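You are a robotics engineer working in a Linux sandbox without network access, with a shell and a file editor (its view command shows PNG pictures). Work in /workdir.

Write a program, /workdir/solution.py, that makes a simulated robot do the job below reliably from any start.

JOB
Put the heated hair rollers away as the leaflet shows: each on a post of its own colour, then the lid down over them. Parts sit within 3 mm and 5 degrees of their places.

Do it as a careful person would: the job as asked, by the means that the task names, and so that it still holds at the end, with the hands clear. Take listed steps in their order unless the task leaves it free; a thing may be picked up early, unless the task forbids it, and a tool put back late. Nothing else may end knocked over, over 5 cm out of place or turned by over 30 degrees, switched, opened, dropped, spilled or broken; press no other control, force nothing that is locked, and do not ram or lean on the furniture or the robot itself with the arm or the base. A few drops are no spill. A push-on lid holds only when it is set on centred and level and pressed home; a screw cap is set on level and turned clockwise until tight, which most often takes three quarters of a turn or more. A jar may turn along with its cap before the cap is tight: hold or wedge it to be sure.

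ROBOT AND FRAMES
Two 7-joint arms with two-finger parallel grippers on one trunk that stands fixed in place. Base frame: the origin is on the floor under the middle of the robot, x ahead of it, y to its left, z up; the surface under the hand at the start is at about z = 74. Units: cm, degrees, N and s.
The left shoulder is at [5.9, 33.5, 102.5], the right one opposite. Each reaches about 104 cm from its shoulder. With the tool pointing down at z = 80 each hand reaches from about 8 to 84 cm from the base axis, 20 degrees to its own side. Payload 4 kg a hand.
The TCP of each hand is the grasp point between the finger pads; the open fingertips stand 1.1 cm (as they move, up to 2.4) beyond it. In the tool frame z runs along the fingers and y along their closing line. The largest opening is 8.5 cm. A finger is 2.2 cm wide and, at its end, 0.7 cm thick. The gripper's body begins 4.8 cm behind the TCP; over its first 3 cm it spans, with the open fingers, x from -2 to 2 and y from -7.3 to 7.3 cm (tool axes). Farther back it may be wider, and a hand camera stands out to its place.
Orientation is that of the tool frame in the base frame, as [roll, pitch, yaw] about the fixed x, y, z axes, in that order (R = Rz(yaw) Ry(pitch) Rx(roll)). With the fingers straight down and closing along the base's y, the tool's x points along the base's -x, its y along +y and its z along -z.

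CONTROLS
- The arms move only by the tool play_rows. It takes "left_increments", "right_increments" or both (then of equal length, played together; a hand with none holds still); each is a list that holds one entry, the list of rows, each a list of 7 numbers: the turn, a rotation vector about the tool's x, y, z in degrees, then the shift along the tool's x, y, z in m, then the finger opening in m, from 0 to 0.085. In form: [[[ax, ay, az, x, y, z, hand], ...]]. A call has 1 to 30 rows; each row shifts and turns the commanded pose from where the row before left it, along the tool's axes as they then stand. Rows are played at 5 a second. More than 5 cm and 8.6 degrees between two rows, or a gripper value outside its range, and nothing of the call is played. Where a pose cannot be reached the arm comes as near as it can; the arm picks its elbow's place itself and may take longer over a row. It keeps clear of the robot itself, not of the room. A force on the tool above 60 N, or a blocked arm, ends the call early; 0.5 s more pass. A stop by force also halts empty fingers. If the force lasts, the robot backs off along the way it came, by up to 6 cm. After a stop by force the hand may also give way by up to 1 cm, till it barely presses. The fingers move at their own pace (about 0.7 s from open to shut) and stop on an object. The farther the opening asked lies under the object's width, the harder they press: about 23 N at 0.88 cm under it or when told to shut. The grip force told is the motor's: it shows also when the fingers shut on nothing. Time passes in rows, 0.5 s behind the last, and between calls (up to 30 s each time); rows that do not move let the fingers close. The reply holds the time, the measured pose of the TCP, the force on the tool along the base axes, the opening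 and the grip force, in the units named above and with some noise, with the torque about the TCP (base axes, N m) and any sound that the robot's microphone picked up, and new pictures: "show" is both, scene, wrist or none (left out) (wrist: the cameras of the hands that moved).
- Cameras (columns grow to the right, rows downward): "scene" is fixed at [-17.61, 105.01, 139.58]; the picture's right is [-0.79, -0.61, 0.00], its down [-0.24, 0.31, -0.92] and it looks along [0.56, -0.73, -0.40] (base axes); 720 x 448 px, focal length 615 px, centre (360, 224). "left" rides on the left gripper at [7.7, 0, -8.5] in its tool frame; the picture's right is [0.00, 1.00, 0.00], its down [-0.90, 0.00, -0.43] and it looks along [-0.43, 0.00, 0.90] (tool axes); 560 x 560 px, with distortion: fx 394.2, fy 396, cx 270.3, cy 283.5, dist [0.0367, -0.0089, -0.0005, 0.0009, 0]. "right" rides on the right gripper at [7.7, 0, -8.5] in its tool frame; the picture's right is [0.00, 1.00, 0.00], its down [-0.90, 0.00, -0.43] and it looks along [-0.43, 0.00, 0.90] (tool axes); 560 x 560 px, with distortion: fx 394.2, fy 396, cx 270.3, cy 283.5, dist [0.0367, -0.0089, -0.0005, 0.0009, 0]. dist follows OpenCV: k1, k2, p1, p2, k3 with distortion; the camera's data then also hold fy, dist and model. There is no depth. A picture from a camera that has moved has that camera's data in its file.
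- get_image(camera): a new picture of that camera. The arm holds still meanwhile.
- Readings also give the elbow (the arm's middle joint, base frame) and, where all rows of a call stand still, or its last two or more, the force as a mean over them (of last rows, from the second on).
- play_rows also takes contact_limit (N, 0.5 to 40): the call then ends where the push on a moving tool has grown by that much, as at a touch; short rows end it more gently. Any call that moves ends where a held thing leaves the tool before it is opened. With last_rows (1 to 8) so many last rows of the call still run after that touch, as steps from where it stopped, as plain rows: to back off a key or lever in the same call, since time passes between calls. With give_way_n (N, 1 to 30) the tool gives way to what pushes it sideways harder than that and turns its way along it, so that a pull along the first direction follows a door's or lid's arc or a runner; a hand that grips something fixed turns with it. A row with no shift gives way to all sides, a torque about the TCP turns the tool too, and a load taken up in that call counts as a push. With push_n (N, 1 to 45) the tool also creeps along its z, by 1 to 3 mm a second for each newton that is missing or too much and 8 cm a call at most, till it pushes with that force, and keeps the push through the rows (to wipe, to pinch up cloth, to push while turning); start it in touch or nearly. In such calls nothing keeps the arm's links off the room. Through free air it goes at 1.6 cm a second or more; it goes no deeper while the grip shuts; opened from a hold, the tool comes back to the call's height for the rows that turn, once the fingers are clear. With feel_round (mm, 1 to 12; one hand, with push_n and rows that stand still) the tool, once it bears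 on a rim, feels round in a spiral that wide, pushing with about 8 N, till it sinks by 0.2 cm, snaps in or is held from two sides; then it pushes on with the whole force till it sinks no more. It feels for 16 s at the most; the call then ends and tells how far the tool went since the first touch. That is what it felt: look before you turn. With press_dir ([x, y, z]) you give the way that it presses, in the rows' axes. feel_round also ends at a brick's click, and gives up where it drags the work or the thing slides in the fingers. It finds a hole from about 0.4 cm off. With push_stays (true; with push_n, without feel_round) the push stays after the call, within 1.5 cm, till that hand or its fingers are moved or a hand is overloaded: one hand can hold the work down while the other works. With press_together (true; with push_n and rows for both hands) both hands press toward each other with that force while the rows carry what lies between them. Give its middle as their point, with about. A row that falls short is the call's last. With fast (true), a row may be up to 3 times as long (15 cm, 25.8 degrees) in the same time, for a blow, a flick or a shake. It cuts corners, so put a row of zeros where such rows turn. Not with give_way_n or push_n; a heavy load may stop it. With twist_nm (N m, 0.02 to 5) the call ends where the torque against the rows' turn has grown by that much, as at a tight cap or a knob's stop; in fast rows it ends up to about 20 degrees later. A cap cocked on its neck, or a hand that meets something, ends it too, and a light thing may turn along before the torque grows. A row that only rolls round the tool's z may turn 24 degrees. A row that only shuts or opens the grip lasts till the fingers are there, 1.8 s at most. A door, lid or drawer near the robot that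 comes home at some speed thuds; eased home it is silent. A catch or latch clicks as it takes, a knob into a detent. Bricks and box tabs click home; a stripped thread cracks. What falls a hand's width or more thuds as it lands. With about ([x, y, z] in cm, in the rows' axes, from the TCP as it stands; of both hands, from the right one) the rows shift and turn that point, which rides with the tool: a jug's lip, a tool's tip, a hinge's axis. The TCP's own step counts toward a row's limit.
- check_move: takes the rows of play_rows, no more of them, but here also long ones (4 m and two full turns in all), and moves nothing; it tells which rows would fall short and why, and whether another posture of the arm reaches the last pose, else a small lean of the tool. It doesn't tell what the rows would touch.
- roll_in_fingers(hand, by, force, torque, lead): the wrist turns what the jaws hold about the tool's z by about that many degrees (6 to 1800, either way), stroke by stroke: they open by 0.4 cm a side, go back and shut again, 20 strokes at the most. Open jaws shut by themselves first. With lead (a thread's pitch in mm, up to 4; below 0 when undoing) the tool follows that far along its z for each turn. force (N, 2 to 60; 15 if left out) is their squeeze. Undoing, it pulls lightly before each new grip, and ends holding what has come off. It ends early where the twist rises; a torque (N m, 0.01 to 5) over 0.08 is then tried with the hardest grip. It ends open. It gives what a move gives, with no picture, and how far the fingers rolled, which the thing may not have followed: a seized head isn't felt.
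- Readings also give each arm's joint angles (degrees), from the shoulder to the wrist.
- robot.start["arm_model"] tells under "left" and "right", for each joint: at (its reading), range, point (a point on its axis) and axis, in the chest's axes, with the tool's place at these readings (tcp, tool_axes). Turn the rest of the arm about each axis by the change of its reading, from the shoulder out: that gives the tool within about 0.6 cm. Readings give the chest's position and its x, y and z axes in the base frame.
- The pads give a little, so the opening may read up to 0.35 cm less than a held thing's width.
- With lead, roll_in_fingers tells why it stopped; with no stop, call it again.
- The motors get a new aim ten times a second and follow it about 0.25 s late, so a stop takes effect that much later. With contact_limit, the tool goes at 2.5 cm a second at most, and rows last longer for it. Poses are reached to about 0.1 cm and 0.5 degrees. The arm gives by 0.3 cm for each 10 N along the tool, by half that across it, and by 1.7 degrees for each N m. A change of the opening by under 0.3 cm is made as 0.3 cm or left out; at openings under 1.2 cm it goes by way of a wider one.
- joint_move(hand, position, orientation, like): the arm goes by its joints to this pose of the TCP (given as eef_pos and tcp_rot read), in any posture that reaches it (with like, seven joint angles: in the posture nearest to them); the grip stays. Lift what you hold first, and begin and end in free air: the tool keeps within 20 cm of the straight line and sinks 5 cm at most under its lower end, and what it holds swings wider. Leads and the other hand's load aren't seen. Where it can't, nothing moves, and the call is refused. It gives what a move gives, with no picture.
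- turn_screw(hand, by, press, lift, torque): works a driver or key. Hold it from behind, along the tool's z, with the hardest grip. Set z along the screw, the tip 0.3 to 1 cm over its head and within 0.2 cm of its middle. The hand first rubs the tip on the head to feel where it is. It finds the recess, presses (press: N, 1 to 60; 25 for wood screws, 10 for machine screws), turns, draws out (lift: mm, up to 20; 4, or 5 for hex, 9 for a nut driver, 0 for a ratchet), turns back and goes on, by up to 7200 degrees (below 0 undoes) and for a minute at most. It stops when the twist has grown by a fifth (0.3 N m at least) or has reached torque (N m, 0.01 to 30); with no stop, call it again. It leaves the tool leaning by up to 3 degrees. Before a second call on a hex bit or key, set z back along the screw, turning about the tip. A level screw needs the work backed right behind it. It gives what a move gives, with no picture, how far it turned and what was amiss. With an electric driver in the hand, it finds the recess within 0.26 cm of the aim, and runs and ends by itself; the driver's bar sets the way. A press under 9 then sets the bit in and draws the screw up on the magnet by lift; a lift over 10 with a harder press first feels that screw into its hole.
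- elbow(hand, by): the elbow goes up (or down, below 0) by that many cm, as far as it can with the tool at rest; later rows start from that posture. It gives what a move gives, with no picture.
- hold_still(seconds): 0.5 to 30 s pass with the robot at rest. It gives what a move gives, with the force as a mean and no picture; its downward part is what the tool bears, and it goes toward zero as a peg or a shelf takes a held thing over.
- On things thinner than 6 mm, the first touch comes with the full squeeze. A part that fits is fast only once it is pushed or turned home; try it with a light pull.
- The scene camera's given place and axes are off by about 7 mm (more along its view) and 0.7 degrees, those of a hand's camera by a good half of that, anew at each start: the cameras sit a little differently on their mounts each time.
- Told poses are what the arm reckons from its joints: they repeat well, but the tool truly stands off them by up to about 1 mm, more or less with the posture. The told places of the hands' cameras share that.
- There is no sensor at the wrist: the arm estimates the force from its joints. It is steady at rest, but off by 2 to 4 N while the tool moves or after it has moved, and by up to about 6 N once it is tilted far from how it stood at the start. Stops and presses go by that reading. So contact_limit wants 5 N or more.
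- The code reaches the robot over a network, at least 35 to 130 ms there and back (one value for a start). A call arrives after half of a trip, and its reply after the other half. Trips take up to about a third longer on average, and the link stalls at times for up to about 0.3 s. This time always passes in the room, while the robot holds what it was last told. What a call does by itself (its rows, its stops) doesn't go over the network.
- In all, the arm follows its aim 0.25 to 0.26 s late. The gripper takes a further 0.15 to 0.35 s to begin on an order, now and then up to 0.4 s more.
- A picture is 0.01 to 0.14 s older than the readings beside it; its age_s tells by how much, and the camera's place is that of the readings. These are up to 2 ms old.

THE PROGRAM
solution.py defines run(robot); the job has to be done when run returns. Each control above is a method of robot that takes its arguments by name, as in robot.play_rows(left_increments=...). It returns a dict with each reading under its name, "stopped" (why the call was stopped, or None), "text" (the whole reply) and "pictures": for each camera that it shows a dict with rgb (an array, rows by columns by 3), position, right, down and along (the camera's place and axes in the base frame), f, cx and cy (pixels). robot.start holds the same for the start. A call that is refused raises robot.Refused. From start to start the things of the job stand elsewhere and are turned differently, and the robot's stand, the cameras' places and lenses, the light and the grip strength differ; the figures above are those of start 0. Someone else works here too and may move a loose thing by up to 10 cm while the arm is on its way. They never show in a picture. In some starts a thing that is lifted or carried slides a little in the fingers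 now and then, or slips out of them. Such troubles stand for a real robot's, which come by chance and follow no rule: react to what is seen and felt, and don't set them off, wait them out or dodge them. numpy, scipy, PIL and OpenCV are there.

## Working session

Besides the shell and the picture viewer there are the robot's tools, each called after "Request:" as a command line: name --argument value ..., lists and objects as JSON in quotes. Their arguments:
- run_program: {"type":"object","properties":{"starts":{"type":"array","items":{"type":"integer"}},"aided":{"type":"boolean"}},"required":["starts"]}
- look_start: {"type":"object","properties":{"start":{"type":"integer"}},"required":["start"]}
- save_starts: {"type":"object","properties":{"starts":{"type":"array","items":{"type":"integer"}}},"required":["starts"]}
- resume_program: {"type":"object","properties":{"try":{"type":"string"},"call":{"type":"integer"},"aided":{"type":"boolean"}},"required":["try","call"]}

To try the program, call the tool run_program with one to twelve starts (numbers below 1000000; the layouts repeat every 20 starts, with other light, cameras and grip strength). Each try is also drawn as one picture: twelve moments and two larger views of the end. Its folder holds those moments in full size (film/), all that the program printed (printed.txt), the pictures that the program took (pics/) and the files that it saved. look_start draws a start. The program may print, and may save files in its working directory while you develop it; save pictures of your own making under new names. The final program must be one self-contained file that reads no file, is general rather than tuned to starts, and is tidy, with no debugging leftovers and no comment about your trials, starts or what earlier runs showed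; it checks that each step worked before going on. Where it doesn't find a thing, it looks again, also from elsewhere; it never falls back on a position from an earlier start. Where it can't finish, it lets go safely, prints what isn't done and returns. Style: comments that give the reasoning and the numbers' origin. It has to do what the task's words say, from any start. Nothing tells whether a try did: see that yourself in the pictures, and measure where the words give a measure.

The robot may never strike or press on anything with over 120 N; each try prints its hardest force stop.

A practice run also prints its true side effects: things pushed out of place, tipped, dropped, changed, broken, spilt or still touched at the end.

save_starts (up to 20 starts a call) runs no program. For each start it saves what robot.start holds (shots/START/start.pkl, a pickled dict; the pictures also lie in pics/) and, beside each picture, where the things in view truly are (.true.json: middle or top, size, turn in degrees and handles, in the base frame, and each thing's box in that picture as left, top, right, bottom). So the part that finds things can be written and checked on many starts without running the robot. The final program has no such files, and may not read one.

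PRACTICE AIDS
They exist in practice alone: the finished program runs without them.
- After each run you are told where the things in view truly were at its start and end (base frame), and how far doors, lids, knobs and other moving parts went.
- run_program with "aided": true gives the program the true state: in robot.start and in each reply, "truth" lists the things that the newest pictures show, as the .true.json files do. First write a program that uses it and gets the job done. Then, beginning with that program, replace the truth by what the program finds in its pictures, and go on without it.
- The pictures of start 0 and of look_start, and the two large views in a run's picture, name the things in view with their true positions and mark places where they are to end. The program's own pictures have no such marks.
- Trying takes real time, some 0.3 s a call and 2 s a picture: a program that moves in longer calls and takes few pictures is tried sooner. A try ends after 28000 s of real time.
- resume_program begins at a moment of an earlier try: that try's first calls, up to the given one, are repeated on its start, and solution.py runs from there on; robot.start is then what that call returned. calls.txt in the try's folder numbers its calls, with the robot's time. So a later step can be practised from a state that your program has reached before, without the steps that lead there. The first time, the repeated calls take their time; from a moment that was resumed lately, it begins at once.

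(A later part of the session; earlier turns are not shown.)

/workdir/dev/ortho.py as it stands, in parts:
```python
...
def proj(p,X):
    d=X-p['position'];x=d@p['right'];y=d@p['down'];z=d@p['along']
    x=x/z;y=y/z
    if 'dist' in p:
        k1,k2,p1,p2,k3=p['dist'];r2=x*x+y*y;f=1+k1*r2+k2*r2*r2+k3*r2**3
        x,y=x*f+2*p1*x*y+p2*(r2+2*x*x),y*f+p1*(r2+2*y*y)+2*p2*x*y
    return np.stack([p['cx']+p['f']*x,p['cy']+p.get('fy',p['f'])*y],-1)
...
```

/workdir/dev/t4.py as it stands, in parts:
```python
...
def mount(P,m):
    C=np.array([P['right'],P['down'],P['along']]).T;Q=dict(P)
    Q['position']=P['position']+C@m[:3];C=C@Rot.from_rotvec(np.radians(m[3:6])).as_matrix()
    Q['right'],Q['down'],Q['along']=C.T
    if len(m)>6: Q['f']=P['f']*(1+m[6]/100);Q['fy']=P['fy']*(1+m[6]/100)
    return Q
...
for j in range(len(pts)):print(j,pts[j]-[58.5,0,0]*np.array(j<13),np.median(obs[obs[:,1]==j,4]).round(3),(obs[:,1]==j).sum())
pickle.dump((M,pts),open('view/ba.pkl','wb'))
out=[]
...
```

View /workdir/view/a.png

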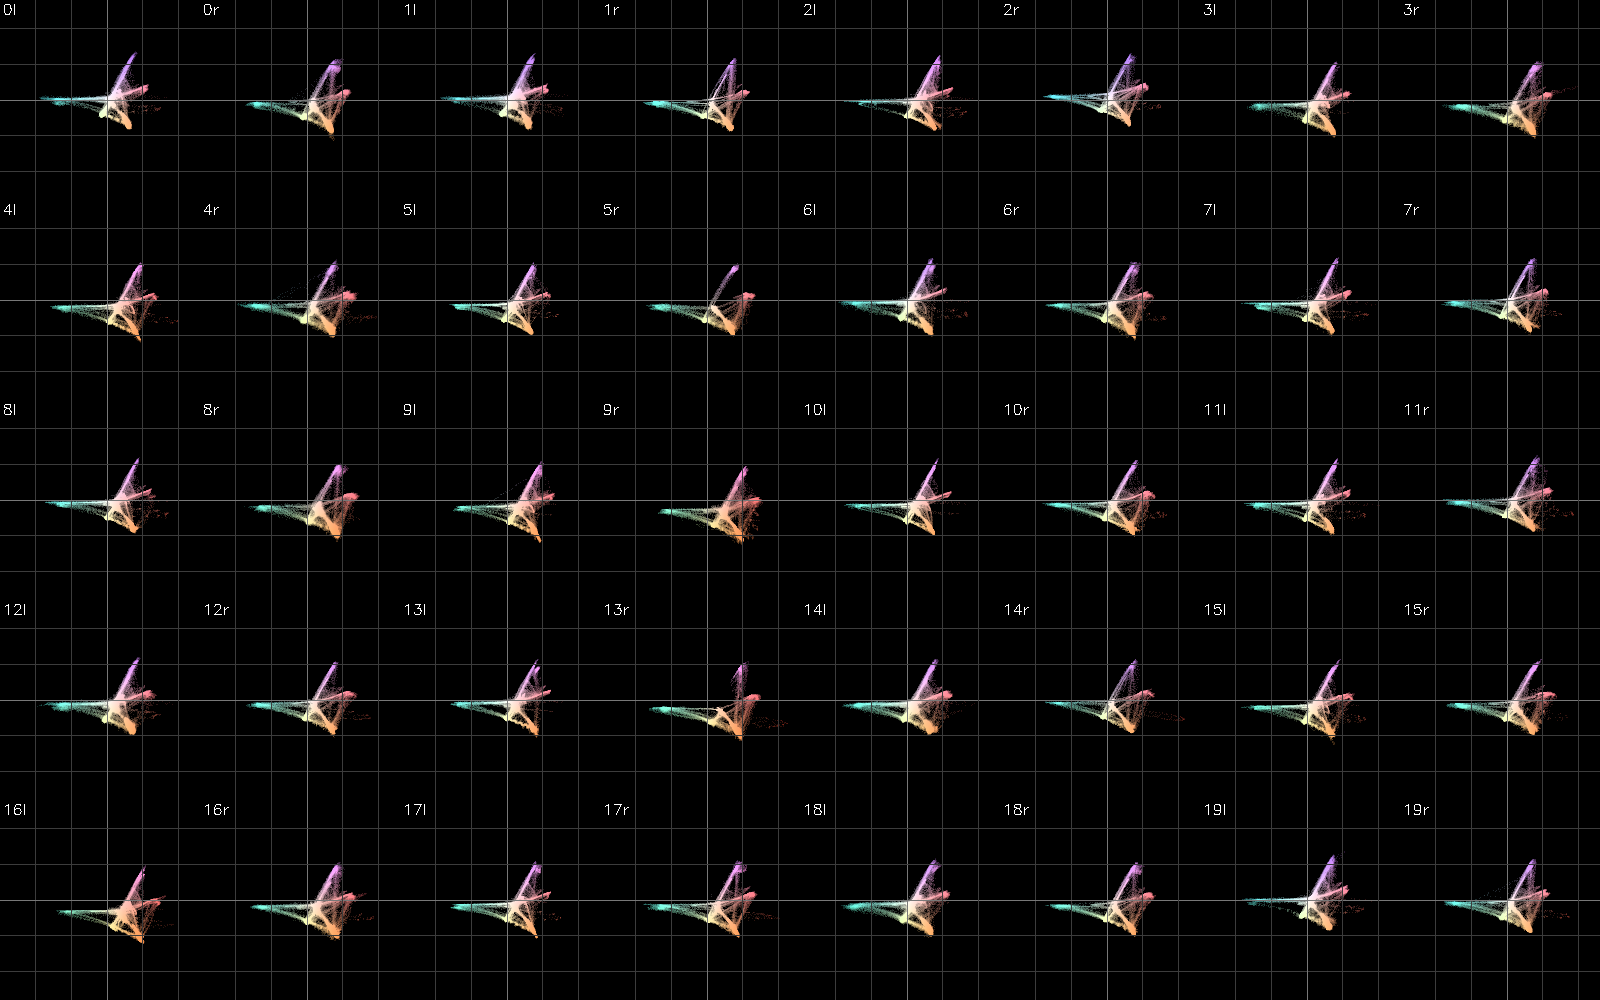

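```bash
cd /workdir; cat > dev/t6.py <<'EOF'
import sys,json;sys.path.insert(0,'dev')
from base import *
from ortho import proj
def ab(rgb):
    l=np.log(cv2.GaussianBlur(rgb.astype(np.float32),(0,0),1.0)+4);return np.stack([l[...,0]-l[...,1],l[...,2]-l[...,1]],-1)
def green(rgb):
    c=ab(rgb);m=(c[...,0]<0.12)&(c[...,0]>-.25)&(c[...,0]+c[...,1]<-.15)&(c[...,1]<-.12)&(rgb.max(2)>60)
    return np.median(c[m],0),m.sum()
S=pickle.load(open('runs/004_start15/shots.pkl','rb'))
for s in S[:24:2]+S[-3:]:print(s[1],*green(s[2]['rgb']),s[2]['rgb'].mean().round(),end=' | ')
print()
for s in range(20):
    st=pickle.load(open(f'shots/{s}/start.pkl','rb'));c='right';P=st['pictures'][c];g,n=green(P['rgb']);C=ab(P['rgb'])-g;o={}
    for t in json.load(open(f'shots/{s}/pics/000_{c}.true.json'))['things']:
        if t['name'].endswith(' roller'):
            u,v=proj(P,np.array(t['centre'])).astype(int)
            if 0<u<560 and 0<v<330:o.setdefault(t['name'].split()[1],[]).append(C[v,u])
    o['wood']=[np.median(C[:40,150:400],(0,1))]
    print(s,g,n,green(st['pictures']['left']['rgb']),{k:np.median(v,0).round(2).tolist() for k,v in sorted((k,np.array(v,float)) for k,v in o.items())})
EOF
python3 dev/t6.py
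```

```text
left [-0.04 -0.29] 99734 94.0 | left [-0.04 -0.29] 83323 107.0 | left [-0.04 -0.3 ] 74015 99.0 | left [-0.04 -0.3 ] 123671 92.0 | left [-0.04 -0.29] 82877 103.0 | left [-0.04 -0.29] 94633 105.0 | right [-0.03 -0.25] 78611 91.0 | right [-0.03 -0.27] 82409 104.0 | right [-0.03 -0.26] 82780 100.0 | right [-0.03 -0.26] 73614 96.0 | right [-0.03 -0.26] 51483 108.0 | left [-0.03 -0.28] 13085 114.0 | right [-0.02 -0.27] 105253 111.0 | right [-0.03 -0.26] 55296 110.0 | right [-0.03 -0.26] 76720 111.0 | 
0 [-0.06 -0.24] 41819 (array([-0.08, -0.19], dtype=float32), np.int64(47832)) {'pink': [0.61, 0.35], 'purple': [0.43, 0.76], 'teal': [-0.66, 0.18], 'wood': [0.3, -0.04]}
1 [-0.07 -0.23] 75343 (array([-0.08, -0.19], dtype=float32), np.int64(49948)) {'pink': [0.55, 0.35], 'purple': [0.4, 0.74], 'teal': [-0.63, 0.18], 'wood': [0.31, -0.06]}
2 [-0.1  -0.15] 47581 (array([-0.02, -0.23], dtype=float32), np.int64(55669)) {'pink': [0.58, 0.36], 'purple': [0.38, 0.7], 'teal': [-0.66, 0.2], 'wood': [0.32, -0.06]}
3 [-0.03 -0.28] 53086 (array([-0.04, -0.28], dtype=float32), np.int64(44599)) {'pink': [0.59, 0.37], 'purple': [0.39, 0.71], 'teal': [-0.66, 0.2], 'wood': [0.31, -0.05]}
4 [-0.06 -0.28] 57871 (array([ 0.01, -0.3 ], dtype=float32), np.int64(45092)) {'pink': [0.57, 0.37], 'purple': [0.35, 0.64], 'teal': [-0.7, 0.19], 'wood': [0.33, -0.05]}
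5 [-0.04 -0.29] 40101 (array([-0.05, -0.28], dtype=float32), np.int64(60187)) {'pink': [0.57, 0.38], 'purple': [0.4, 0.72], 'teal': [-0.64, 0.17], 'wood': [0.32, -0.07]}
6 [-0.05 -0.27] 41019 (array([-0.09, -0.24], dtype=float32), np.int64(63490)) {'pink': [0.51, 0.35], 'purple': [0.4, 0.72], 'teal': [-0.67, 0.19], 'wood': [0.3, -0.05]}
7 [-0.09 -0.23] 41187 (array([-0.04, -0.27], dtype=float32), np.int64(78755)) {'pink': [0.57, 0.36], 'purple': [0.41, 0.75], 'teal': [-0.63, 0.18], 'wood': [0.31, -0.05]}
8 [ 0.01 -0.29] 50595 (array([-0.02, -0.25], dtype=float32), np.int64(41488)) {'pink': [0.55, 0.36], 'purple': [0.41, 0.74], 'teal': [-0.6, 0.19], 'wood': [0.31, -0.05]}
9 [ 0.08 -0.35] 44069 (array([ 0.02, -0.31], dtype=float32), np.int64(54594)) {'pink': [0.6, 0.35], 'purple': [0.4, 0.74], 'teal': [-0.67, 0.2], 'wood': [0.31, -0.05]}
10 [-0.04 -0.26] 58054 (array([-0.04, -0.28], dtype=float32), np.int64(49465)) {'pink': [0.55, 0.36], 'purple': [0.4, 0.73], 'teal': [-0.64, 0.2], 'wood': [0.32, -0.06]}
11 [-0.04 -0.22] 41509 (array([-0.04, -0.27], dtype=float32), np.int64(66535)) {'pink': [0.61, 0.35], 'purple': [0.4, 0.75], 'teal': [-0.64, 0.2], 'wood': [0.31, -0.05]}
12 [-0.04 -0.26] 36625 (array([-0.03, -0.27], dtype=float32), np.int64(63000)) {'pink': [0.55, 0.35], 'purple': [0.4, 0.74], 'teal': [-0.56, 0.17], 'wood': [0.3, -0.04]}
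13 [ 0.04 -0.31] 49049 (array([-0.02, -0.26], dtype=float32), np.int64(77746)) {'pink': [0.56, 0.37], 'purple': [0.41, 0.75], 'teal': [-0.67, 0.2], 'wood': [0.32, -0.05]}
14 [-0.07 -0.24] 29189 (array([-0.05, -0.26], dtype=float32), np.int64(85435)) {'pink': [0.59, 0.36], 'purple': [0.4, 0.74], 'teal': [-0.65, 0.2], 'wood': [0.3, -0.05]}
15 [-0.03 -0.26] 50497 (array([-0.04, -0.3 ], dtype=float32), np.int64(52887)) {'pink': [0.47, 0.35], 'purple': [0.39, 0.71], 'teal': [-0.63, 0.19], 'wood': [0.3, -0.06]}
16 [-0.01 -0.3 ] 43496 (array([ 0.06, -0.37], dtype=float32), np.int64(37483)) {'pink': [0.6, 0.35], 'purple': [0.4, 0.73], 'teal': [-0.6, 0.18], 'wood': [0.31, -0.05]}
17 [ 0.01 -0.28] 62620 (array([-0.02, -0.27], dtype=float32), np.int64(36066)) {'pink': [0.61, 0.36], 'purple': [0.4, 0.74], 'teal': [-0.66, 0.18], 'wood': [0.33, -0.07]}
18 [-0.03 -0.27] 40569 (array([-0.07, -0.27], dtype=float32), np.int64(62969)) {'pink': [0.61, 0.36], 'purple': [0.43, 0.75], 'teal': [-0.58, 0.19], 'wood': [0.3, -0.04]}
19 [-0.08 -0.24] 39971 (array([-0.08, -0.21], dtype=float32), np.int64(76846)) {'pink': [0.56, 0.35], 'purple': [0.4, 0.75], 'teal': [-0.66, 0.21], 'wood': [0.29, -0.03]}
```

```bash
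cd /workdir; mkdir -p src; cat > src/b_geometry.py <<'EOF'


# ---------------------------------------------------------------- geometry

X, Y, Z = np.eye(3)


def unit(v):
    return v / np.linalg.norm(v, axis=-1, keepdims=True)


def wrap(degrees, period=360):
    return (degrees + period / 2) % period - period / 2


def heading(v):
    return np.degrees(np.arctan2(v[1], v[0]))


def turns(axis, degrees):
    """Rotation matrices about a unit axis, for one angle or an array of them."""
    a = np.radians(np.asarray(degrees, float))[..., None, None]
    k = np.cross(np.eye(3), axis)
    return np.eye(3) + np.sin(a) * k + (1 - np.cos(a)) * (k @ k)


class Pose:
    """A place p and axes R (in columns). a @ b chains poses, a(points) maps points."""

    def __init__(self, p=(0, 0, 0), R=np.eye(3)):
        self.p, self.R = np.array(p, float), R

    def __matmul__(self, other):
        return Pose(self(other.p), self.R @ other.R)

    def __call__(self, points):
        return points @ self.R.T + self.p

    def __add__(self, shift):
        return Pose(self.p + shift, self.R)

    def inverse(self):
        return Pose(-self.R.T @ self.p, self.R.T)

    def raised_to(self, z):
        return self + max(0.0, z - self.p[2]) * Z


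def nudge(six):
    """The small motion made of a shift (cm) and a rotation vector (degrees)."""
    return Pose(six[:3], Rotation.from_rotvec(six[3:], degrees=True).as_matrix())


def level(x, y, z, yaw):
    return Pose((x, y, z), turns(Z, yaw))


def circle(count):
    """Points on the unit circle in the xy plane."""
    a = np.arange(count) * 2 * np.pi / count
    return np.stack([np.cos(a), np.sin(a), 0 * a], 1)


def grid(*axes):
    return np.stack(np.meshgrid(*axes, indexing="ij"), -1)
EOF
cat > dev/v1.py <<'EOF'
import sys,pickle,numpy as np,cv2
from scipy.spatial.transform import Rotation
from scipy.optimize import least_squares
np.set_printoptions(precision=3,suppress=True,linewidth=200)
exec(open('src/b_geometry.py').read())
def chroma(rgb):
    l=np.log(cv2.GaussianBlur(rgb.astype(np.float32),(0,0),0.8)+4);return l[...,[0,2]]-l[...,[1]]
def neutral(rgb):
    c=chroma(rgb);m=(c[...,0]<0.12)&(c[...,0]>-.25)&(c.sum(2)<-.15)&(c[...,1]<-.12)&(rgb.max(2)>60)
    return np.median(c[m],0)+[.135,.19]
def proj(P,pts,fs=0):
    x,y=pts[...,0]/pts[...,2],pts[...,1]/pts[...,2]
    k1,k2,p1,p2,k3=P['dist'];r2=x*x+y*y;f=1+k1*r2+k2*r2*r2+k3*r2**3
    x,y=x*f+2*p1*x*y+p2*(r2+2*x*x),y*f+p1*(r2+2*y*y)+2*p2*x*y
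    return np.stack([P['cx']+P['f']*(1+fs)*x,P['cy']+P['fy']*(1+fs)*y],-1)
def samp(im,uv):
    return cv2.remap(im,uv[...,0].astype(np.float32),uv[...,1].astype(np.float32),cv2.INTER_LINEAR)
S=pickle.load(open('runs/004_start15/shots.pkl','rb'))[:22]
M,_=pickle.load(open('view/ba.pkl','rb'))
ims=[cv2.GaussianBlur(s[2]['rgb'].astype(np.float32),(0,0),.7) for s in S]
cams=[Pose(s[2]['position'],np.array([s[2][k] for k in('right','down','along')]).T) for s in S]
# params: mounts 12, f, heater x y yaw, geometry
names='deck xp xk xt sp sk st rp rk rt tipz tp tk tt cx cy'.split()
g0=np.array([79.0,5.1,-.4,-5.3,5.5,5.5,4.4,1.9,1.5,1.15,83.55,.83,.6,.42,0,0])
def posts(g):
    return np.array([[g[1+k],(i-(n-1)/2)*g[4+k]] for k,n in enumerate([4,4,5]) for i in range(n)])
kind=np.repeat([0,1,2],[4,4,5]);C=circle(36)
def model(x):
    g=x[16:];p=posts(g)
    ring=np.c_[p,np.full(13,g[0])][:,None]+g[7:10][kind][:,None,None]*C
    tip=np.c_[p,np.full(13,g[10])][:,None]+g[11:14][kind][:,None,None]*C
    return np.vstack([ring.reshape(-1,3),tip.reshape(-1,3)])
def tocam(x,k):
    m=x[:6] if S[k][1]=='left' else x[6:12]
    return (cams[k]@nudge(m)).inverse()@level(x[13],x[14],0,x[15])
x=np.r_[M['left'][:6],M['right'][:6],0,58.5,0,0,g0];T=np.tile(np.cross(Z,C),(26,1));O=np.tile(C,(26,1))
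for reach in [7,4,2.5,2]:
    obs=[];pts=model(x)
    for k in range(22):
        A=tocam(x,k);P=S[k][2];uv=proj(P,A(pts),x[12])+x[30:32];t=unit(proj(P,A(pts+.01*T),x[12])+x[30:32]-uv);n=np.c_[t[:,1],-t[:,0]]
        eye=A.inverse().p;pp=posts(x[16:]);d=eye-pts;f=np.clip((83.8-pts[:,2])/d[:,2],0,1)
        s=np.clip(np.einsum('npk,nk->np',pp[None]-pts[:,None,:2],d[:,:2])/(d[:,:2]**2).sum(1)[:,None],0,f[:,None])
        hid=(np.linalg.norm(pts[:,None,:2]+s[...,None]*d[:,None,:2]-pp,axis=2)<x[27:30][kind]+.2).any(1);hid[468:]=np.linalg.norm(d[468:,:2],axis=1)>d[468:,2]*.7
        off=np.arange(-reach-1,reach+1.01,.25);pr=samp(ims[k],uv[:,None]+off[None,:,None]*n[:,None]);gr=np.linalg.norm(pr[:,8:]-pr[:,:-8],axis=2);j=gr.argmax(1);o=off[4:-4]
        w=np.clip(gr-.7*gr.max(1,keepdims=True),0,None)*(np.abs(o-o[j][:,None])<2);e=(w*o).sum(1)/np.maximum(w.sum(1),1e-6)
        ok=~hid&(gr.max(1)>12)&(uv.min(1)>10)&(uv.max(1)<550)&~((uv[:,1]>325)&((uv[:,0]<170)|(uv[:,0]>385)))&(uv[:,1]<500)&(j>0)&(j<len(o)-1)
        obs.append((ok,n[ok],(uv+e[:,None]*n)[ok]))
    def res(x,split=False):
        pts=model(x);o=[((proj(S[k][2],tocam(x,k)(pts[ok]),x[12])+x[30:32]-e)*n).sum(1) for k,(ok,n,e) in enumerate(obs)]
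        return o if split else np.concatenate(o)
    s=least_squares(res,x,loss='cauchy',f_scale=.5);x=s.x
    print(len(s.fun),np.median(np.abs(s.fun)),x[:6],x[6:12],x[12:16])
print(dict(zip(names,x[16:].round(3).tolist())))
# per-view heater offset
for k,(ok,n,e) in enumerate(obs):
    def r(d):
        y=x.copy();y[13:16]+=d[:3];y[16]+=d[3];y[26]+=d[3];return ((proj(S[k][2],tocam(y,k)(model(y)[ok]),y[12])+x[30:32]-e)*n).sum(1)
    s=least_squares(r,np.zeros(4),loss='cauchy',f_scale=.5);print(k,s.x,np.median(np.abs(s.fun)).round(2),end=' ;')
pickle.dump(x,open('view/x.pkl','wb'))
EOF
time python3 dev/v1.py
```

```text
14710 0.554916753588863 [-0.704 -0.115  0.466 -0.206  0.102  0.227] [ 0.112  0.128 -0.899 -0.193  0.183  0.338] [-0.004 50.514  0.023 -0.157]
14179 0.49061538899866586 [-0.71  -0.149  0.427 -0.205  0.114  0.237] [ 0.087  0.099 -0.959 -0.185  0.234  0.365] [-0.003 23.747  0.099 -0.153]
13934 0.4605347137535517 [-0.709 -0.168  0.417 -0.206  0.119  0.225] [ 0.092  0.068 -0.975 -0.211  0.234  0.359] [-0.003 54.241  0.016 -0.143]
13751 0.435787601904331 [-0.713 -0.158  0.403 -0.167  0.133  0.228] [ 0.091  0.066 -1.001 -0.199  0.24   0.362] [ -0.002 -36.922   0.24   -0.14 ]
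{'deck': 79.147, 'xp': 100.486, 'xk': 95.047, 'xt': 90.113, 'sp': 5.532, 'sk': 5.528, 'st': 4.425, 'rp': 1.915, 'rk': 1.517, 'rt': 1.162, 'tipz': 83.396, 'tp': 0.909, 'tk': 0.702, 'tt': 0.499, 'cx': 0.025, 'cy': -1.087}
0 [ 0.01  -0.028  0.032  0.003] 0.12 ;1 [ 0.046 -0.051  0.048  0.032] 0.08 ;2 [-0.016  0.001  0.018  0.001] 0.12 ;3 [0.018 0.014 0.007 0.015] 0.12 ;4 [-0.008 -0.007  0.026  0.02 ] 0.13 ;5 [ 0.006 -0.025  0.034  0.028] 0.11 ;6 [ 0.024 -0.055  0.041  0.045] 0.11 ;7 [ 0.01   0.056 -0.005  0.007] 0.09 ;8 [-0.004 -0.001  0.015  0.005] 0.13 ;9 [ 0.013  0.042 -0.011 -0.006] 0.11 ;10 [-0.    -0.034  0.032 -0.006] 0.11 ;11 [-0.02   0.06  -0.062  0.078] 0.13 ;12 [-0.02  -0.031 -0.009  0.052] 0.12 ;13 [-0.03   0.053 -0.051  0.067] 0.12 ;14 [-0.009  0.017 -0.025  0.037] 0.12 ;15 [-0.012 -0.024 -0.016  0.026] 0.17 ;16 [ 0.015  0.051 -0.057  0.044] 0.15 ;17 [ 0.019  0.153 -0.129  0.051] 0.12 ;18 [-0.021 -0.038 -0.016  0.043] 0.13 ;19 [-0.024 -0.059 -0.002  0.031] 0.12 ;20 [-0.    -0.147  0.04  -0.043] 0.13 ;21 [-0.006  0.084 -0.069  0.044] 0.09 ;
real	0m11.235s
user	0m19.899s
sys	0m0.327s
```

```bash
cd /workdir; ls -la . dev src view runs; cat src/b_geometry.py; cat dev/arm.py; cat dev/base.py
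```

```text
.:
total 48
drwxr-xr-x  9 agent agent 4096 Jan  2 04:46 .
drwxr-xr-x 22 root  root  4096 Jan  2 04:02 ..
drwxr-xr-x  2 agent agent 4096 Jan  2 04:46 dev
drwxr-xr-x  2 agent agent 4096 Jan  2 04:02 pics
drwxr-xr-x  5 agent agent 4096 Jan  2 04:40 runs
drwxr-xr-x 22 agent agent 4096 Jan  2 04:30 shots
-rw-r--r--  1 agent agent 9215 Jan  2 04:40 solution.py
drwxr-xr-x  2 agent agent 4096 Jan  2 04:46 src
drwxr-xr-x  3 agent agent 4096 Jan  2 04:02 start0
drwxr-xr-x  2 agent agent 4096 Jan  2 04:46 view

dev:
total 76
drwxr-xr-x 2 agent agent 4096 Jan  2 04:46 .
drwxr-xr-x 9 agent agent 4096 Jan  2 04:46 ..
-rw-r--r-- 1 agent agent 3249 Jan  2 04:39 arm.py
-rw-r--r-- 1 agent agent 7494 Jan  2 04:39 base.py
-rw-r--r-- 1 agent agent  614 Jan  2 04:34 cams.py
-rw-r--r-- 1 agent agent  615 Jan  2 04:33 grid.py
-rw-r--r-- 1 agent agent 1732 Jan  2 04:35 kin.py
-rw-r--r-- 1 agent agent  564 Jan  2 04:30 mont.py
-rw-r--r-- 1 agent agent 1305 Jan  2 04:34 ortho.py
-rw-r--r-- 1 agent agent  572 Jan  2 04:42 sh.py
-rw-r--r-- 1 agent agent  823 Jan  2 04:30 summ.py
-rw-r--r-- 1 agent agent  716 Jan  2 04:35 t1.py
-rw-r--r-- 1 agent agent  857 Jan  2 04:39 t2.py
-rw-r--r-- 1 agent agent 1347 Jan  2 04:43 t3.py
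-rw-r--r-- 1 agent agent 3290 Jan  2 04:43 t4.py
-rw-r--r-- 1 agent agent 1086 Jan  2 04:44 t5.py
-rw-r--r-- 1 agent agent 1148 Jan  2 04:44 t6.py
-rw-r--r-- 1 agent agent 3798 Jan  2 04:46 v1.py

runs:
total 20
drwxr-xr-x 5 agent agent 4096 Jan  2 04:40 .
drwxr-xr-x 9 agent agent 4096 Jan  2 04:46 ..
drwxr-xr-x 4 agent agent 4096 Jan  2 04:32 002_start0
drwxr-xr-x 4 agent agent 4096 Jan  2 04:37 003_start15
drwxr-xr-x 4 agent agent 4096 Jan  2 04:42 004_start15

src:
total 12
drwxr-xr-x 2 agent agent 4096 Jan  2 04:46 .
drwxr-xr-x 9 agent agent 4096 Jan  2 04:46 ..
-rw-r--r-- 1 agent agent 1688 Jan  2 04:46 b_geometry.py

view:
total 3692
drwxr-xr-x 2 agent agent   4096 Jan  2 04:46 .
drwxr-xr-x 9 agent agent   4096 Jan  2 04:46 ..
-rw-r--r-- 1 agent agent 280895 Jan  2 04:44 a.jpg
-rw-r--r-- 1 agent agent 437121 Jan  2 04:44 a.png
-rw-r--r-- 1 agent agent    850 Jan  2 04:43 ba.pkl
-rw-r--r-- 1 agent agent 616687 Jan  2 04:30 m0.jpg
-rw-r--r-- 1 agent agent 598038 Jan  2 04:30 m12.jpg
-rw-r--r-- 1 agent agent 585244 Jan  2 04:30 m16.jpg
-rw-r--r-- 1 agent agent 612554 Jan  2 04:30 m4.jpg
-rw-r--r-- 1 agent agent 580961 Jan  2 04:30 m8.jpg
-rw-r--r-- 1 agent agent  37908 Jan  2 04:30 summ.txt
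-rw-r--r-- 1 agent agent    407 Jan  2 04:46 x.pkl


# ---------------------------------------------------------------- geometry

X, Y, Z = np.eye(3)


def unit(v):
    return v / np.linalg.norm(v, axis=-1, keepdims=True)


def wrap(degrees, period=360):
    return (degrees + period / 2) % period - period / 2


def heading(v):
    return np.degrees(np.arctan2(v[1], v[0]))


def turns(axis, degrees):
    """Rotation matrices about a unit axis, for one angle or an array of them."""
    a = np.radians(np.asarray(degrees, float))[..., None, None]
    k = np.cross(np.eye(3), axis)
    return np.eye(3) + np.sin(a) * k + (1 - np.cos(a)) * (k @ k)


class Pose:
    """A place p and axes R (in columns). a @ b chains poses, a(points) maps points."""

    def __init__(self, p=(0, 0, 0), R=np.eye(3)):
        self.p, self.R = np.array(p, float), R

    def __matmul__(self, other):
        return Pose(self(other.p), self.R @ other.R)

    def __call__(self, points):
        return points @ self.R.T + self.p

    def __add__(self, shift):
        return Pose(self.p + shift, self.R)

    def inverse(self):
        return Pose(-self.R.T @ self.p, self.R.T)

    def raised_to(self, z):
        return self + max(0.0, z - self.p[2]) * Z


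def nudge(six):
    """The small motion made of a shift (cm) and a rotation vector (degrees)."""
    return Pose(six[:3], Rotation.from_rotvec(six[3:], degrees=True).as_matrix())


def level(x, y, z, yaw):
    return Pose((x, y, z), turns(Z, yaw))


def circle(count):
    """Points on the unit circle in the xy plane."""
    a = np.arange(count) * 2 * np.pi / count
    return np.stack([np.cos(a), np.sin(a), 0 * a], 1)


def grid(*axes):
    return np.stack(np.meshgrid(*axes, indexing="ij"), -1)
def turns(axis, deg):
    """Rotation matrices about one unit axis, for an array of angles in degrees."""
    a = np.radians(np.asarray(deg, float))[..., None, None]
    k = np.cross(np.eye(3), axis)
    return np.eye(3) + np.sin(a) * k + (1 - np.cos(a)) * (k @ k)
def unit(v):
    return v / np.linalg.norm(v, axis=-1, keepdims=True)
X,Y,Z=np.eye(3)
class Arm:
    def __init__(self, start, hand):
        model = start["arm_model"][hand]
        self.points = np.array(model["point"]) + start["chest position"]
        self.axes = unit(np.array(model["axis"]))
        self.tcp = np.array(model["tcp"]) + start["chest position"]
        self.tool = np.array(model["tool_axes"]).T
        self.low, self.high = np.array(model["range"]).T
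        joints, axes, tcp, tool = self.forward(-np.array([model["at"]]))
        self.points, self.axes, self.tcp, self.tool = joints[0], axes[0], tcp[0], tool[0]
        self.shoulder = np.append(self.points[0, :2], self.points[1, 2])
        self.upper, self.fore, self.hand = np.diff([*self.points[[1, 3, 5], 2], self.tcp[2]])
        self.signs = np.round(self.axes[:, 1] + self.axes[:, 2])
    def forward(self, q):
        R, t = np.broadcast_to(np.eye(3), (len(q), 3, 3)), np.zeros((len(q), 3))
        joints, axes = [], []
        for point, axis, angle in zip(self.points, self.axes, q.T):
            joints.append(R @ point + t)
            axes.append(R @ axis)
            R = R @ turns(axis, angle)
            t = joints[-1] - R @ point
        return np.stack(joints, 1), np.stack(axes, 1), R @ self.tcp + t, R @ self.tool
    def postures(self, p, R, swivels):
        span = p - self.hand * R[:, 2] - self.shoulder
        d = np.linalg.norm(span)
        if not self.upper - self.fore < d < self.upper + self.fore:
            return np.zeros((0, 7))
        n = span / d
        along = (d * d + self.upper ** 2 - self.fore ** 2) / (2 * d)
        upper = along * n + np.sqrt(self.upper ** 2 - along ** 2) * (turns(n, -np.asarray(swivels)) @ unit(Z - n[2] * n))
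        q1 = np.degrees(np.arctan2(upper[:, 1], upper[:, 0]))
        q2 = np.degrees(np.arccos(upper[:, 2] / self.upper))
        A = turns(Z, q1) @ turns(Y, q2)
        fore = np.einsum("nji,nj->ni", A, span - upper)
        q3 = np.degrees(np.arctan2(fore[:, 1], fore[:, 0]))
        q4 = np.degrees(np.arccos(fore[:, 2] / self.fore))
        W = (A @ turns(Z, q3) @ turns(Y, q4)).transpose(0, 2, 1) @ R @ self.tool.T
        q5 = np.degrees(np.arctan2(W[:, 1, 2], W[:, 0, 2]))
        q6 = np.degrees(np.arccos(np.clip(W[:, 2, 2], -1, 1)))
        q7 = np.degrees(np.arctan2(W[:, 2, 1], -W[:, 2, 0]))
        q = np.vstack([np.stack([q1, q2, q3, q4, q5, q6, q7], 1), np.stack([q1, q2, q3, q4, q5 + 180, -q6, q7 + 180], 1)])
        return (q * self.signs + 180) % 360 - 180
    def follow(self, q, p, R, steps=2):
        for _ in range(steps):
            joints, axes, tcp, tool = self.forward(q)
            J = np.concatenate([np.cross(axes, tcp[:, None] - joints) / 30, axes], 2)
            e = np.hstack([(p - tcp) / 30, Rot.from_matrix(R @ tool.transpose(0, 2, 1)).as_rotvec()])
            q = q + np.degrees(J @ np.linalg.solve(J.transpose(0, 2, 1) @ J + 1e-4 * np.eye(6), e[..., None]))[..., 0]
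        return q
import numpy as np, pickle, cv2
from scipy.spatial.transform import Rotation as Rot
np.set_printoptions(precision=2,suppress=True,linewidth=200)
DOWN=np.diag([-1.,1.,-1.])
def Rz(d): return Rot.from_euler('z',d,degrees=True).as_matrix()
def Ry(d): return Rot.from_euler('y',d,degrees=True).as_matrix()
def tool(yaw=0,tilt=0):
    return Rz(yaw)@Ry(-tilt)@DOWN
def fk(m,q,chest):
    R=np.eye(3);t=np.zeros(3);pts=[];axs=[]
    for i in range(7):
        p=R@np.array(m['point'][i])+t;a=R@np.array(m['axis'][i]);a/=np.linalg.norm(a)
        pts.append(p+chest);axs.append(a)
        Ri=Rot.from_rotvec(a*np.radians(q[i]-m['at'][i])).as_matrix()
        R=Ri@R;t=Ri@(t-p)+p
    return np.array(pts),np.array(axs),R@np.array(m['tcp'])+t+chest,R@np.array(m['tool_axes']).T
def swivel(pts):
    S,E,W=pts[1],pts[3],pts[5];n=(W-S)/np.linalg.norm(W-S)
    up=np.array([0,0,1.])-n[2]*n;up/=np.linalg.norm(up);l=np.cross(up,n)
    return np.degrees(np.arctan2((E-S)@l,(E-S)@up))
def turns(axis, deg):
    """Rotation matrices about one unit axis, for an array of angles in degrees."""
    a = np.radians(np.asarray(deg, float))[..., None, None]
    k = np.cross(np.eye(3), axis)
    return np.eye(3) + np.sin(a) * k + (1 - np.cos(a)) * (k @ k)
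def unit(v):
    return v / np.linalg.norm(v, axis=-1, keepdims=True)
X,Y,Z=np.eye(3)
class Arm:
    def __init__(self, start, hand):
        model = start["arm_model"][hand]
        self.points = np.array(model["point"]) + start["chest position"]
        self.axes = unit(np.array(model["axis"]))
        self.tcp = np.array(model["tcp"]) + start["chest position"]
        self.tool = np.array(model["tool_axes"]).T
        self.low, self.high = np.array(model["range"]).T
        joints, axes, tcp, tool = self.forward(-np.array([model["at"]]))
        self.points, self.axes, self.tcp, self.tool = joints[0], axes[0], tcp[0], tool[0]
        self.shoulder = np.append(self.points[0, :2], self.points[1, 2])
        self.upper, self.fore, self.hand = np.diff([*self.points[[1, 3, 5], 2], self.tcp[2]])
        self.signs = np.round(self.axes[:, 1] + self.axes[:, 2])
    def forward(self, q):
        R, t = np.broadcast_to(np.eye(3), (len(q), 3, 3)), np.zeros((len(q), 3))
        joints, axes = [], []
        for point, axis, angle in zip(self.points, self.axes, q.T):
            joints.append(R @ point + t)
            axes.append(R @ axis)
            R = R @ turns(axis, angle)
            t = joints[-1] - R @ point
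        return np.stack(joints, 1), np.stack(axes, 1), R @ self.tcp + t, R @ self.tool
    def postures(self, p, R, swivels):
        span = p - self.hand * R[:, 2] - self.shoulder
        d = np.linalg.norm(span)
        if not self.upper - self.fore < d < self.upper + self.fore:
            return np.zeros((0, 7))
        n = span / d
        along = (d * d + self.upper ** 2 - self.fore ** 2) / (2 * d)
        upper = along * n + np.sqrt(self.upper ** 2 - along ** 2) * (turns(n, -np.asarray(swivels)) @ unit(Z - n[2] * n))
        q1 = np.degrees(np.arctan2(upper[:, 1], upper[:, 0]))
        q2 = np.degrees(np.arccos(upper[:, 2] / self.upper))
        A = turns(Z, q1) @ turns(Y, q2)
        fore = np.einsum("nji,nj->ni", A, span - upper)
        q3 = np.degrees(np.arctan2(fore[:, 1], fore[:, 0]))
        q4 = np.degrees(np.arccos(fore[:, 2] / self.fore))
        W = (A @ turns(Z, q3) @ turns(Y, q4)).transpose(0, 2, 1) @ R @ self.tool.T
        q5 = np.degrees(np.arctan2(W[:, 1, 2], W[:, 0, 2]))
        q6 = np.degrees(np.arccos(np.clip(W[:, 2, 2], -1, 1)))
        q7 = np.degrees(np.arctan2(W[:, 2, 1], -W[:, 2, 0]))
        q = np.vstack([np.stack([q1, q2, q3, q4, q5, q6, q7], 1), np.stack([q1, q2, q3, q4, q5 + 180, -q6, q7 + 180], 1)])
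        return (q * self.signs + 180) % 360 - 180
    def follow(self, q, p, R, steps=2):
        for _ in range(steps):
            joints, axes, tcp, tool = self.forward(q)
            J = np.concatenate([np.cross(axes, tcp[:, None] - joints) / 30, axes], 2)
            e = np.hstack([(p - tcp) / 30, Rot.from_matrix(R @ tool.transpose(0, 2, 1)).as_rotvec()])
            q = q + np.degrees(J @ np.linalg.solve(J.transpose(0, 2, 1) @ J + 1e-4 * np.eye(6), e[..., None]))[..., 0]
        return q
class B:
    def __init__(s,robot):
        s.r=robot; s.last=robot.start; s.open={'left':0.085,'right':0.085}; s.shots=[]; s.log=[]
        s.cmd={h:s.pose(h) for h in s.open}; s.ch=np.array(robot.start['chest position']); s.arm={h:Arm(robot.start,h) for h in s.open}
    def pose(s,h):
        return np.array(s.last[h+'_eef_pos'],float), Rot.from_euler('xyz',s.last[h+'_tcp_rot'],degrees=True).as_matrix()
    def rows(s,h,p1,R1,step=4.0,ang=8.0,op=None):
        p0,R0=s.cmd[h]; p1=np.array(p1,float)
        rv=Rot.from_matrix(R0.T@R1).as_rotvec()
        n=int(max(1,np.ceil(np.linalg.norm(p1-p0)/step),np.ceil(np.degrees(np.linalg.norm(rv))/ang)))
        out=[]
        if op is not None: s.open[h]=op
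        for i in range(n):
            Ri=R0@Rot.from_rotvec(rv*i/n).as_matrix()
            out.append(list(np.degrees(rv/n))+list(Ri.T@(p1-p0)/n/100)+[s.open[h]])
        return [[float(x) for x in r] for r in out]
    def show(s,h,tag):
        q,Q=s.pose(h);p,R=s.cmd[h];J=s.last[h+'_joint angles']
        print(tag,h,np.round(p,1),'err',q-p,np.degrees(Rot.from_matrix(Q@R.T).as_rotvec()),'t',s.last['time'],'F',s.last[h+'_wrist_force'],'op',s.last[h+'_opening'],'sw %.1f'%swivel(fk(s.r.start['arm_model'][h],J,s.ch)[0]),J,s.last['stopped'] or '')
        extra=[l for l in s.last['text'].split('\n') if not l.startswith(('left_','right_','time','chest','truth')) and 'allow a turn' not in l]
        if extra: print('    TEXT',extra)
        s.log.append((tag,h,p,R,J))
    def go(s,h,p,R,step=4.0,ang=8.0,op=None,**kw):
        rows=s.rows(h,p,R,step,ang,op); s.cmd[h]=(np.array(p,float),R)
        for i in range(0,len(rows),30):
            s.last=s.r.play_rows(**{h+'_increments':[rows[i:i+30]]},**kw)
            if s.last['stopped'] or 'out of reach' in s.last['text']: break
        s.show(h,'go')
        if s.last['stopped'] or 'out of reach' in s.last['text']: s.cmd[h]=s.pose(h)
        return s.last
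    def still(s,h,t=0.5):
        s.last=s.r.hold_still(seconds=t); s.show(h,'still')
    def pic(s,c,tag=''):
        r=s.r.get_image(camera=c)
        s.shots.append((tag,c,r['pictures'][c],{k:v for k,v in s.last.items() if k not in('pictures','text','truth')},dict(s.cmd)))
        return r
    def save(s):
        pickle.dump(s.shots,open('shots.pkl','wb'));pickle.dump(s.log,open('log.pkl','wb'))
    def jm(s,h,p,R,sw,op=None):
        a=s.arm[h];p=np.array(p,float);q0=np.array(s.last[h+'_joint angles'])
        sws=np.arange(-50,51,5.);q=a.postures(p,R,sws);q=a.follow(q,p,R);sws=np.r_[sws,sws]
        ok=np.all((q>a.low+12)&(q<a.high-12),1)
        if not ok.any(): print('no posture',p);return None
        c=np.abs(sws-sw)+0.1*np.abs(q-q0).sum(1)+1e5*~ok;qq=q[c.argmin()]
        path=a.forward(np.linspace(q0,qq,20))[2]
        t0=s.last['time']
        try: s.last=s.r.joint_move(hand=h,position=[float(x) for x in p],orientation=[float(x) for x in Rot.from_matrix(R).as_euler('xyz',degrees=True)],like=[float(x) for x in qq])
        except s.r.Refused as e: print('refused',e,q0,qq);return None
        s.cmd[h]=(p,R);s.show(h,'jm');print('      dq',np.array(s.last[h+'_joint angles'])-qq,'maxtravel %.0f dt %.1f sink %.1f'%(np.abs(qq-q0).max(),s.last['time']-t0,min(path[0,2],path[-1,2])-path[:,2].min()))
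        return s.last
```

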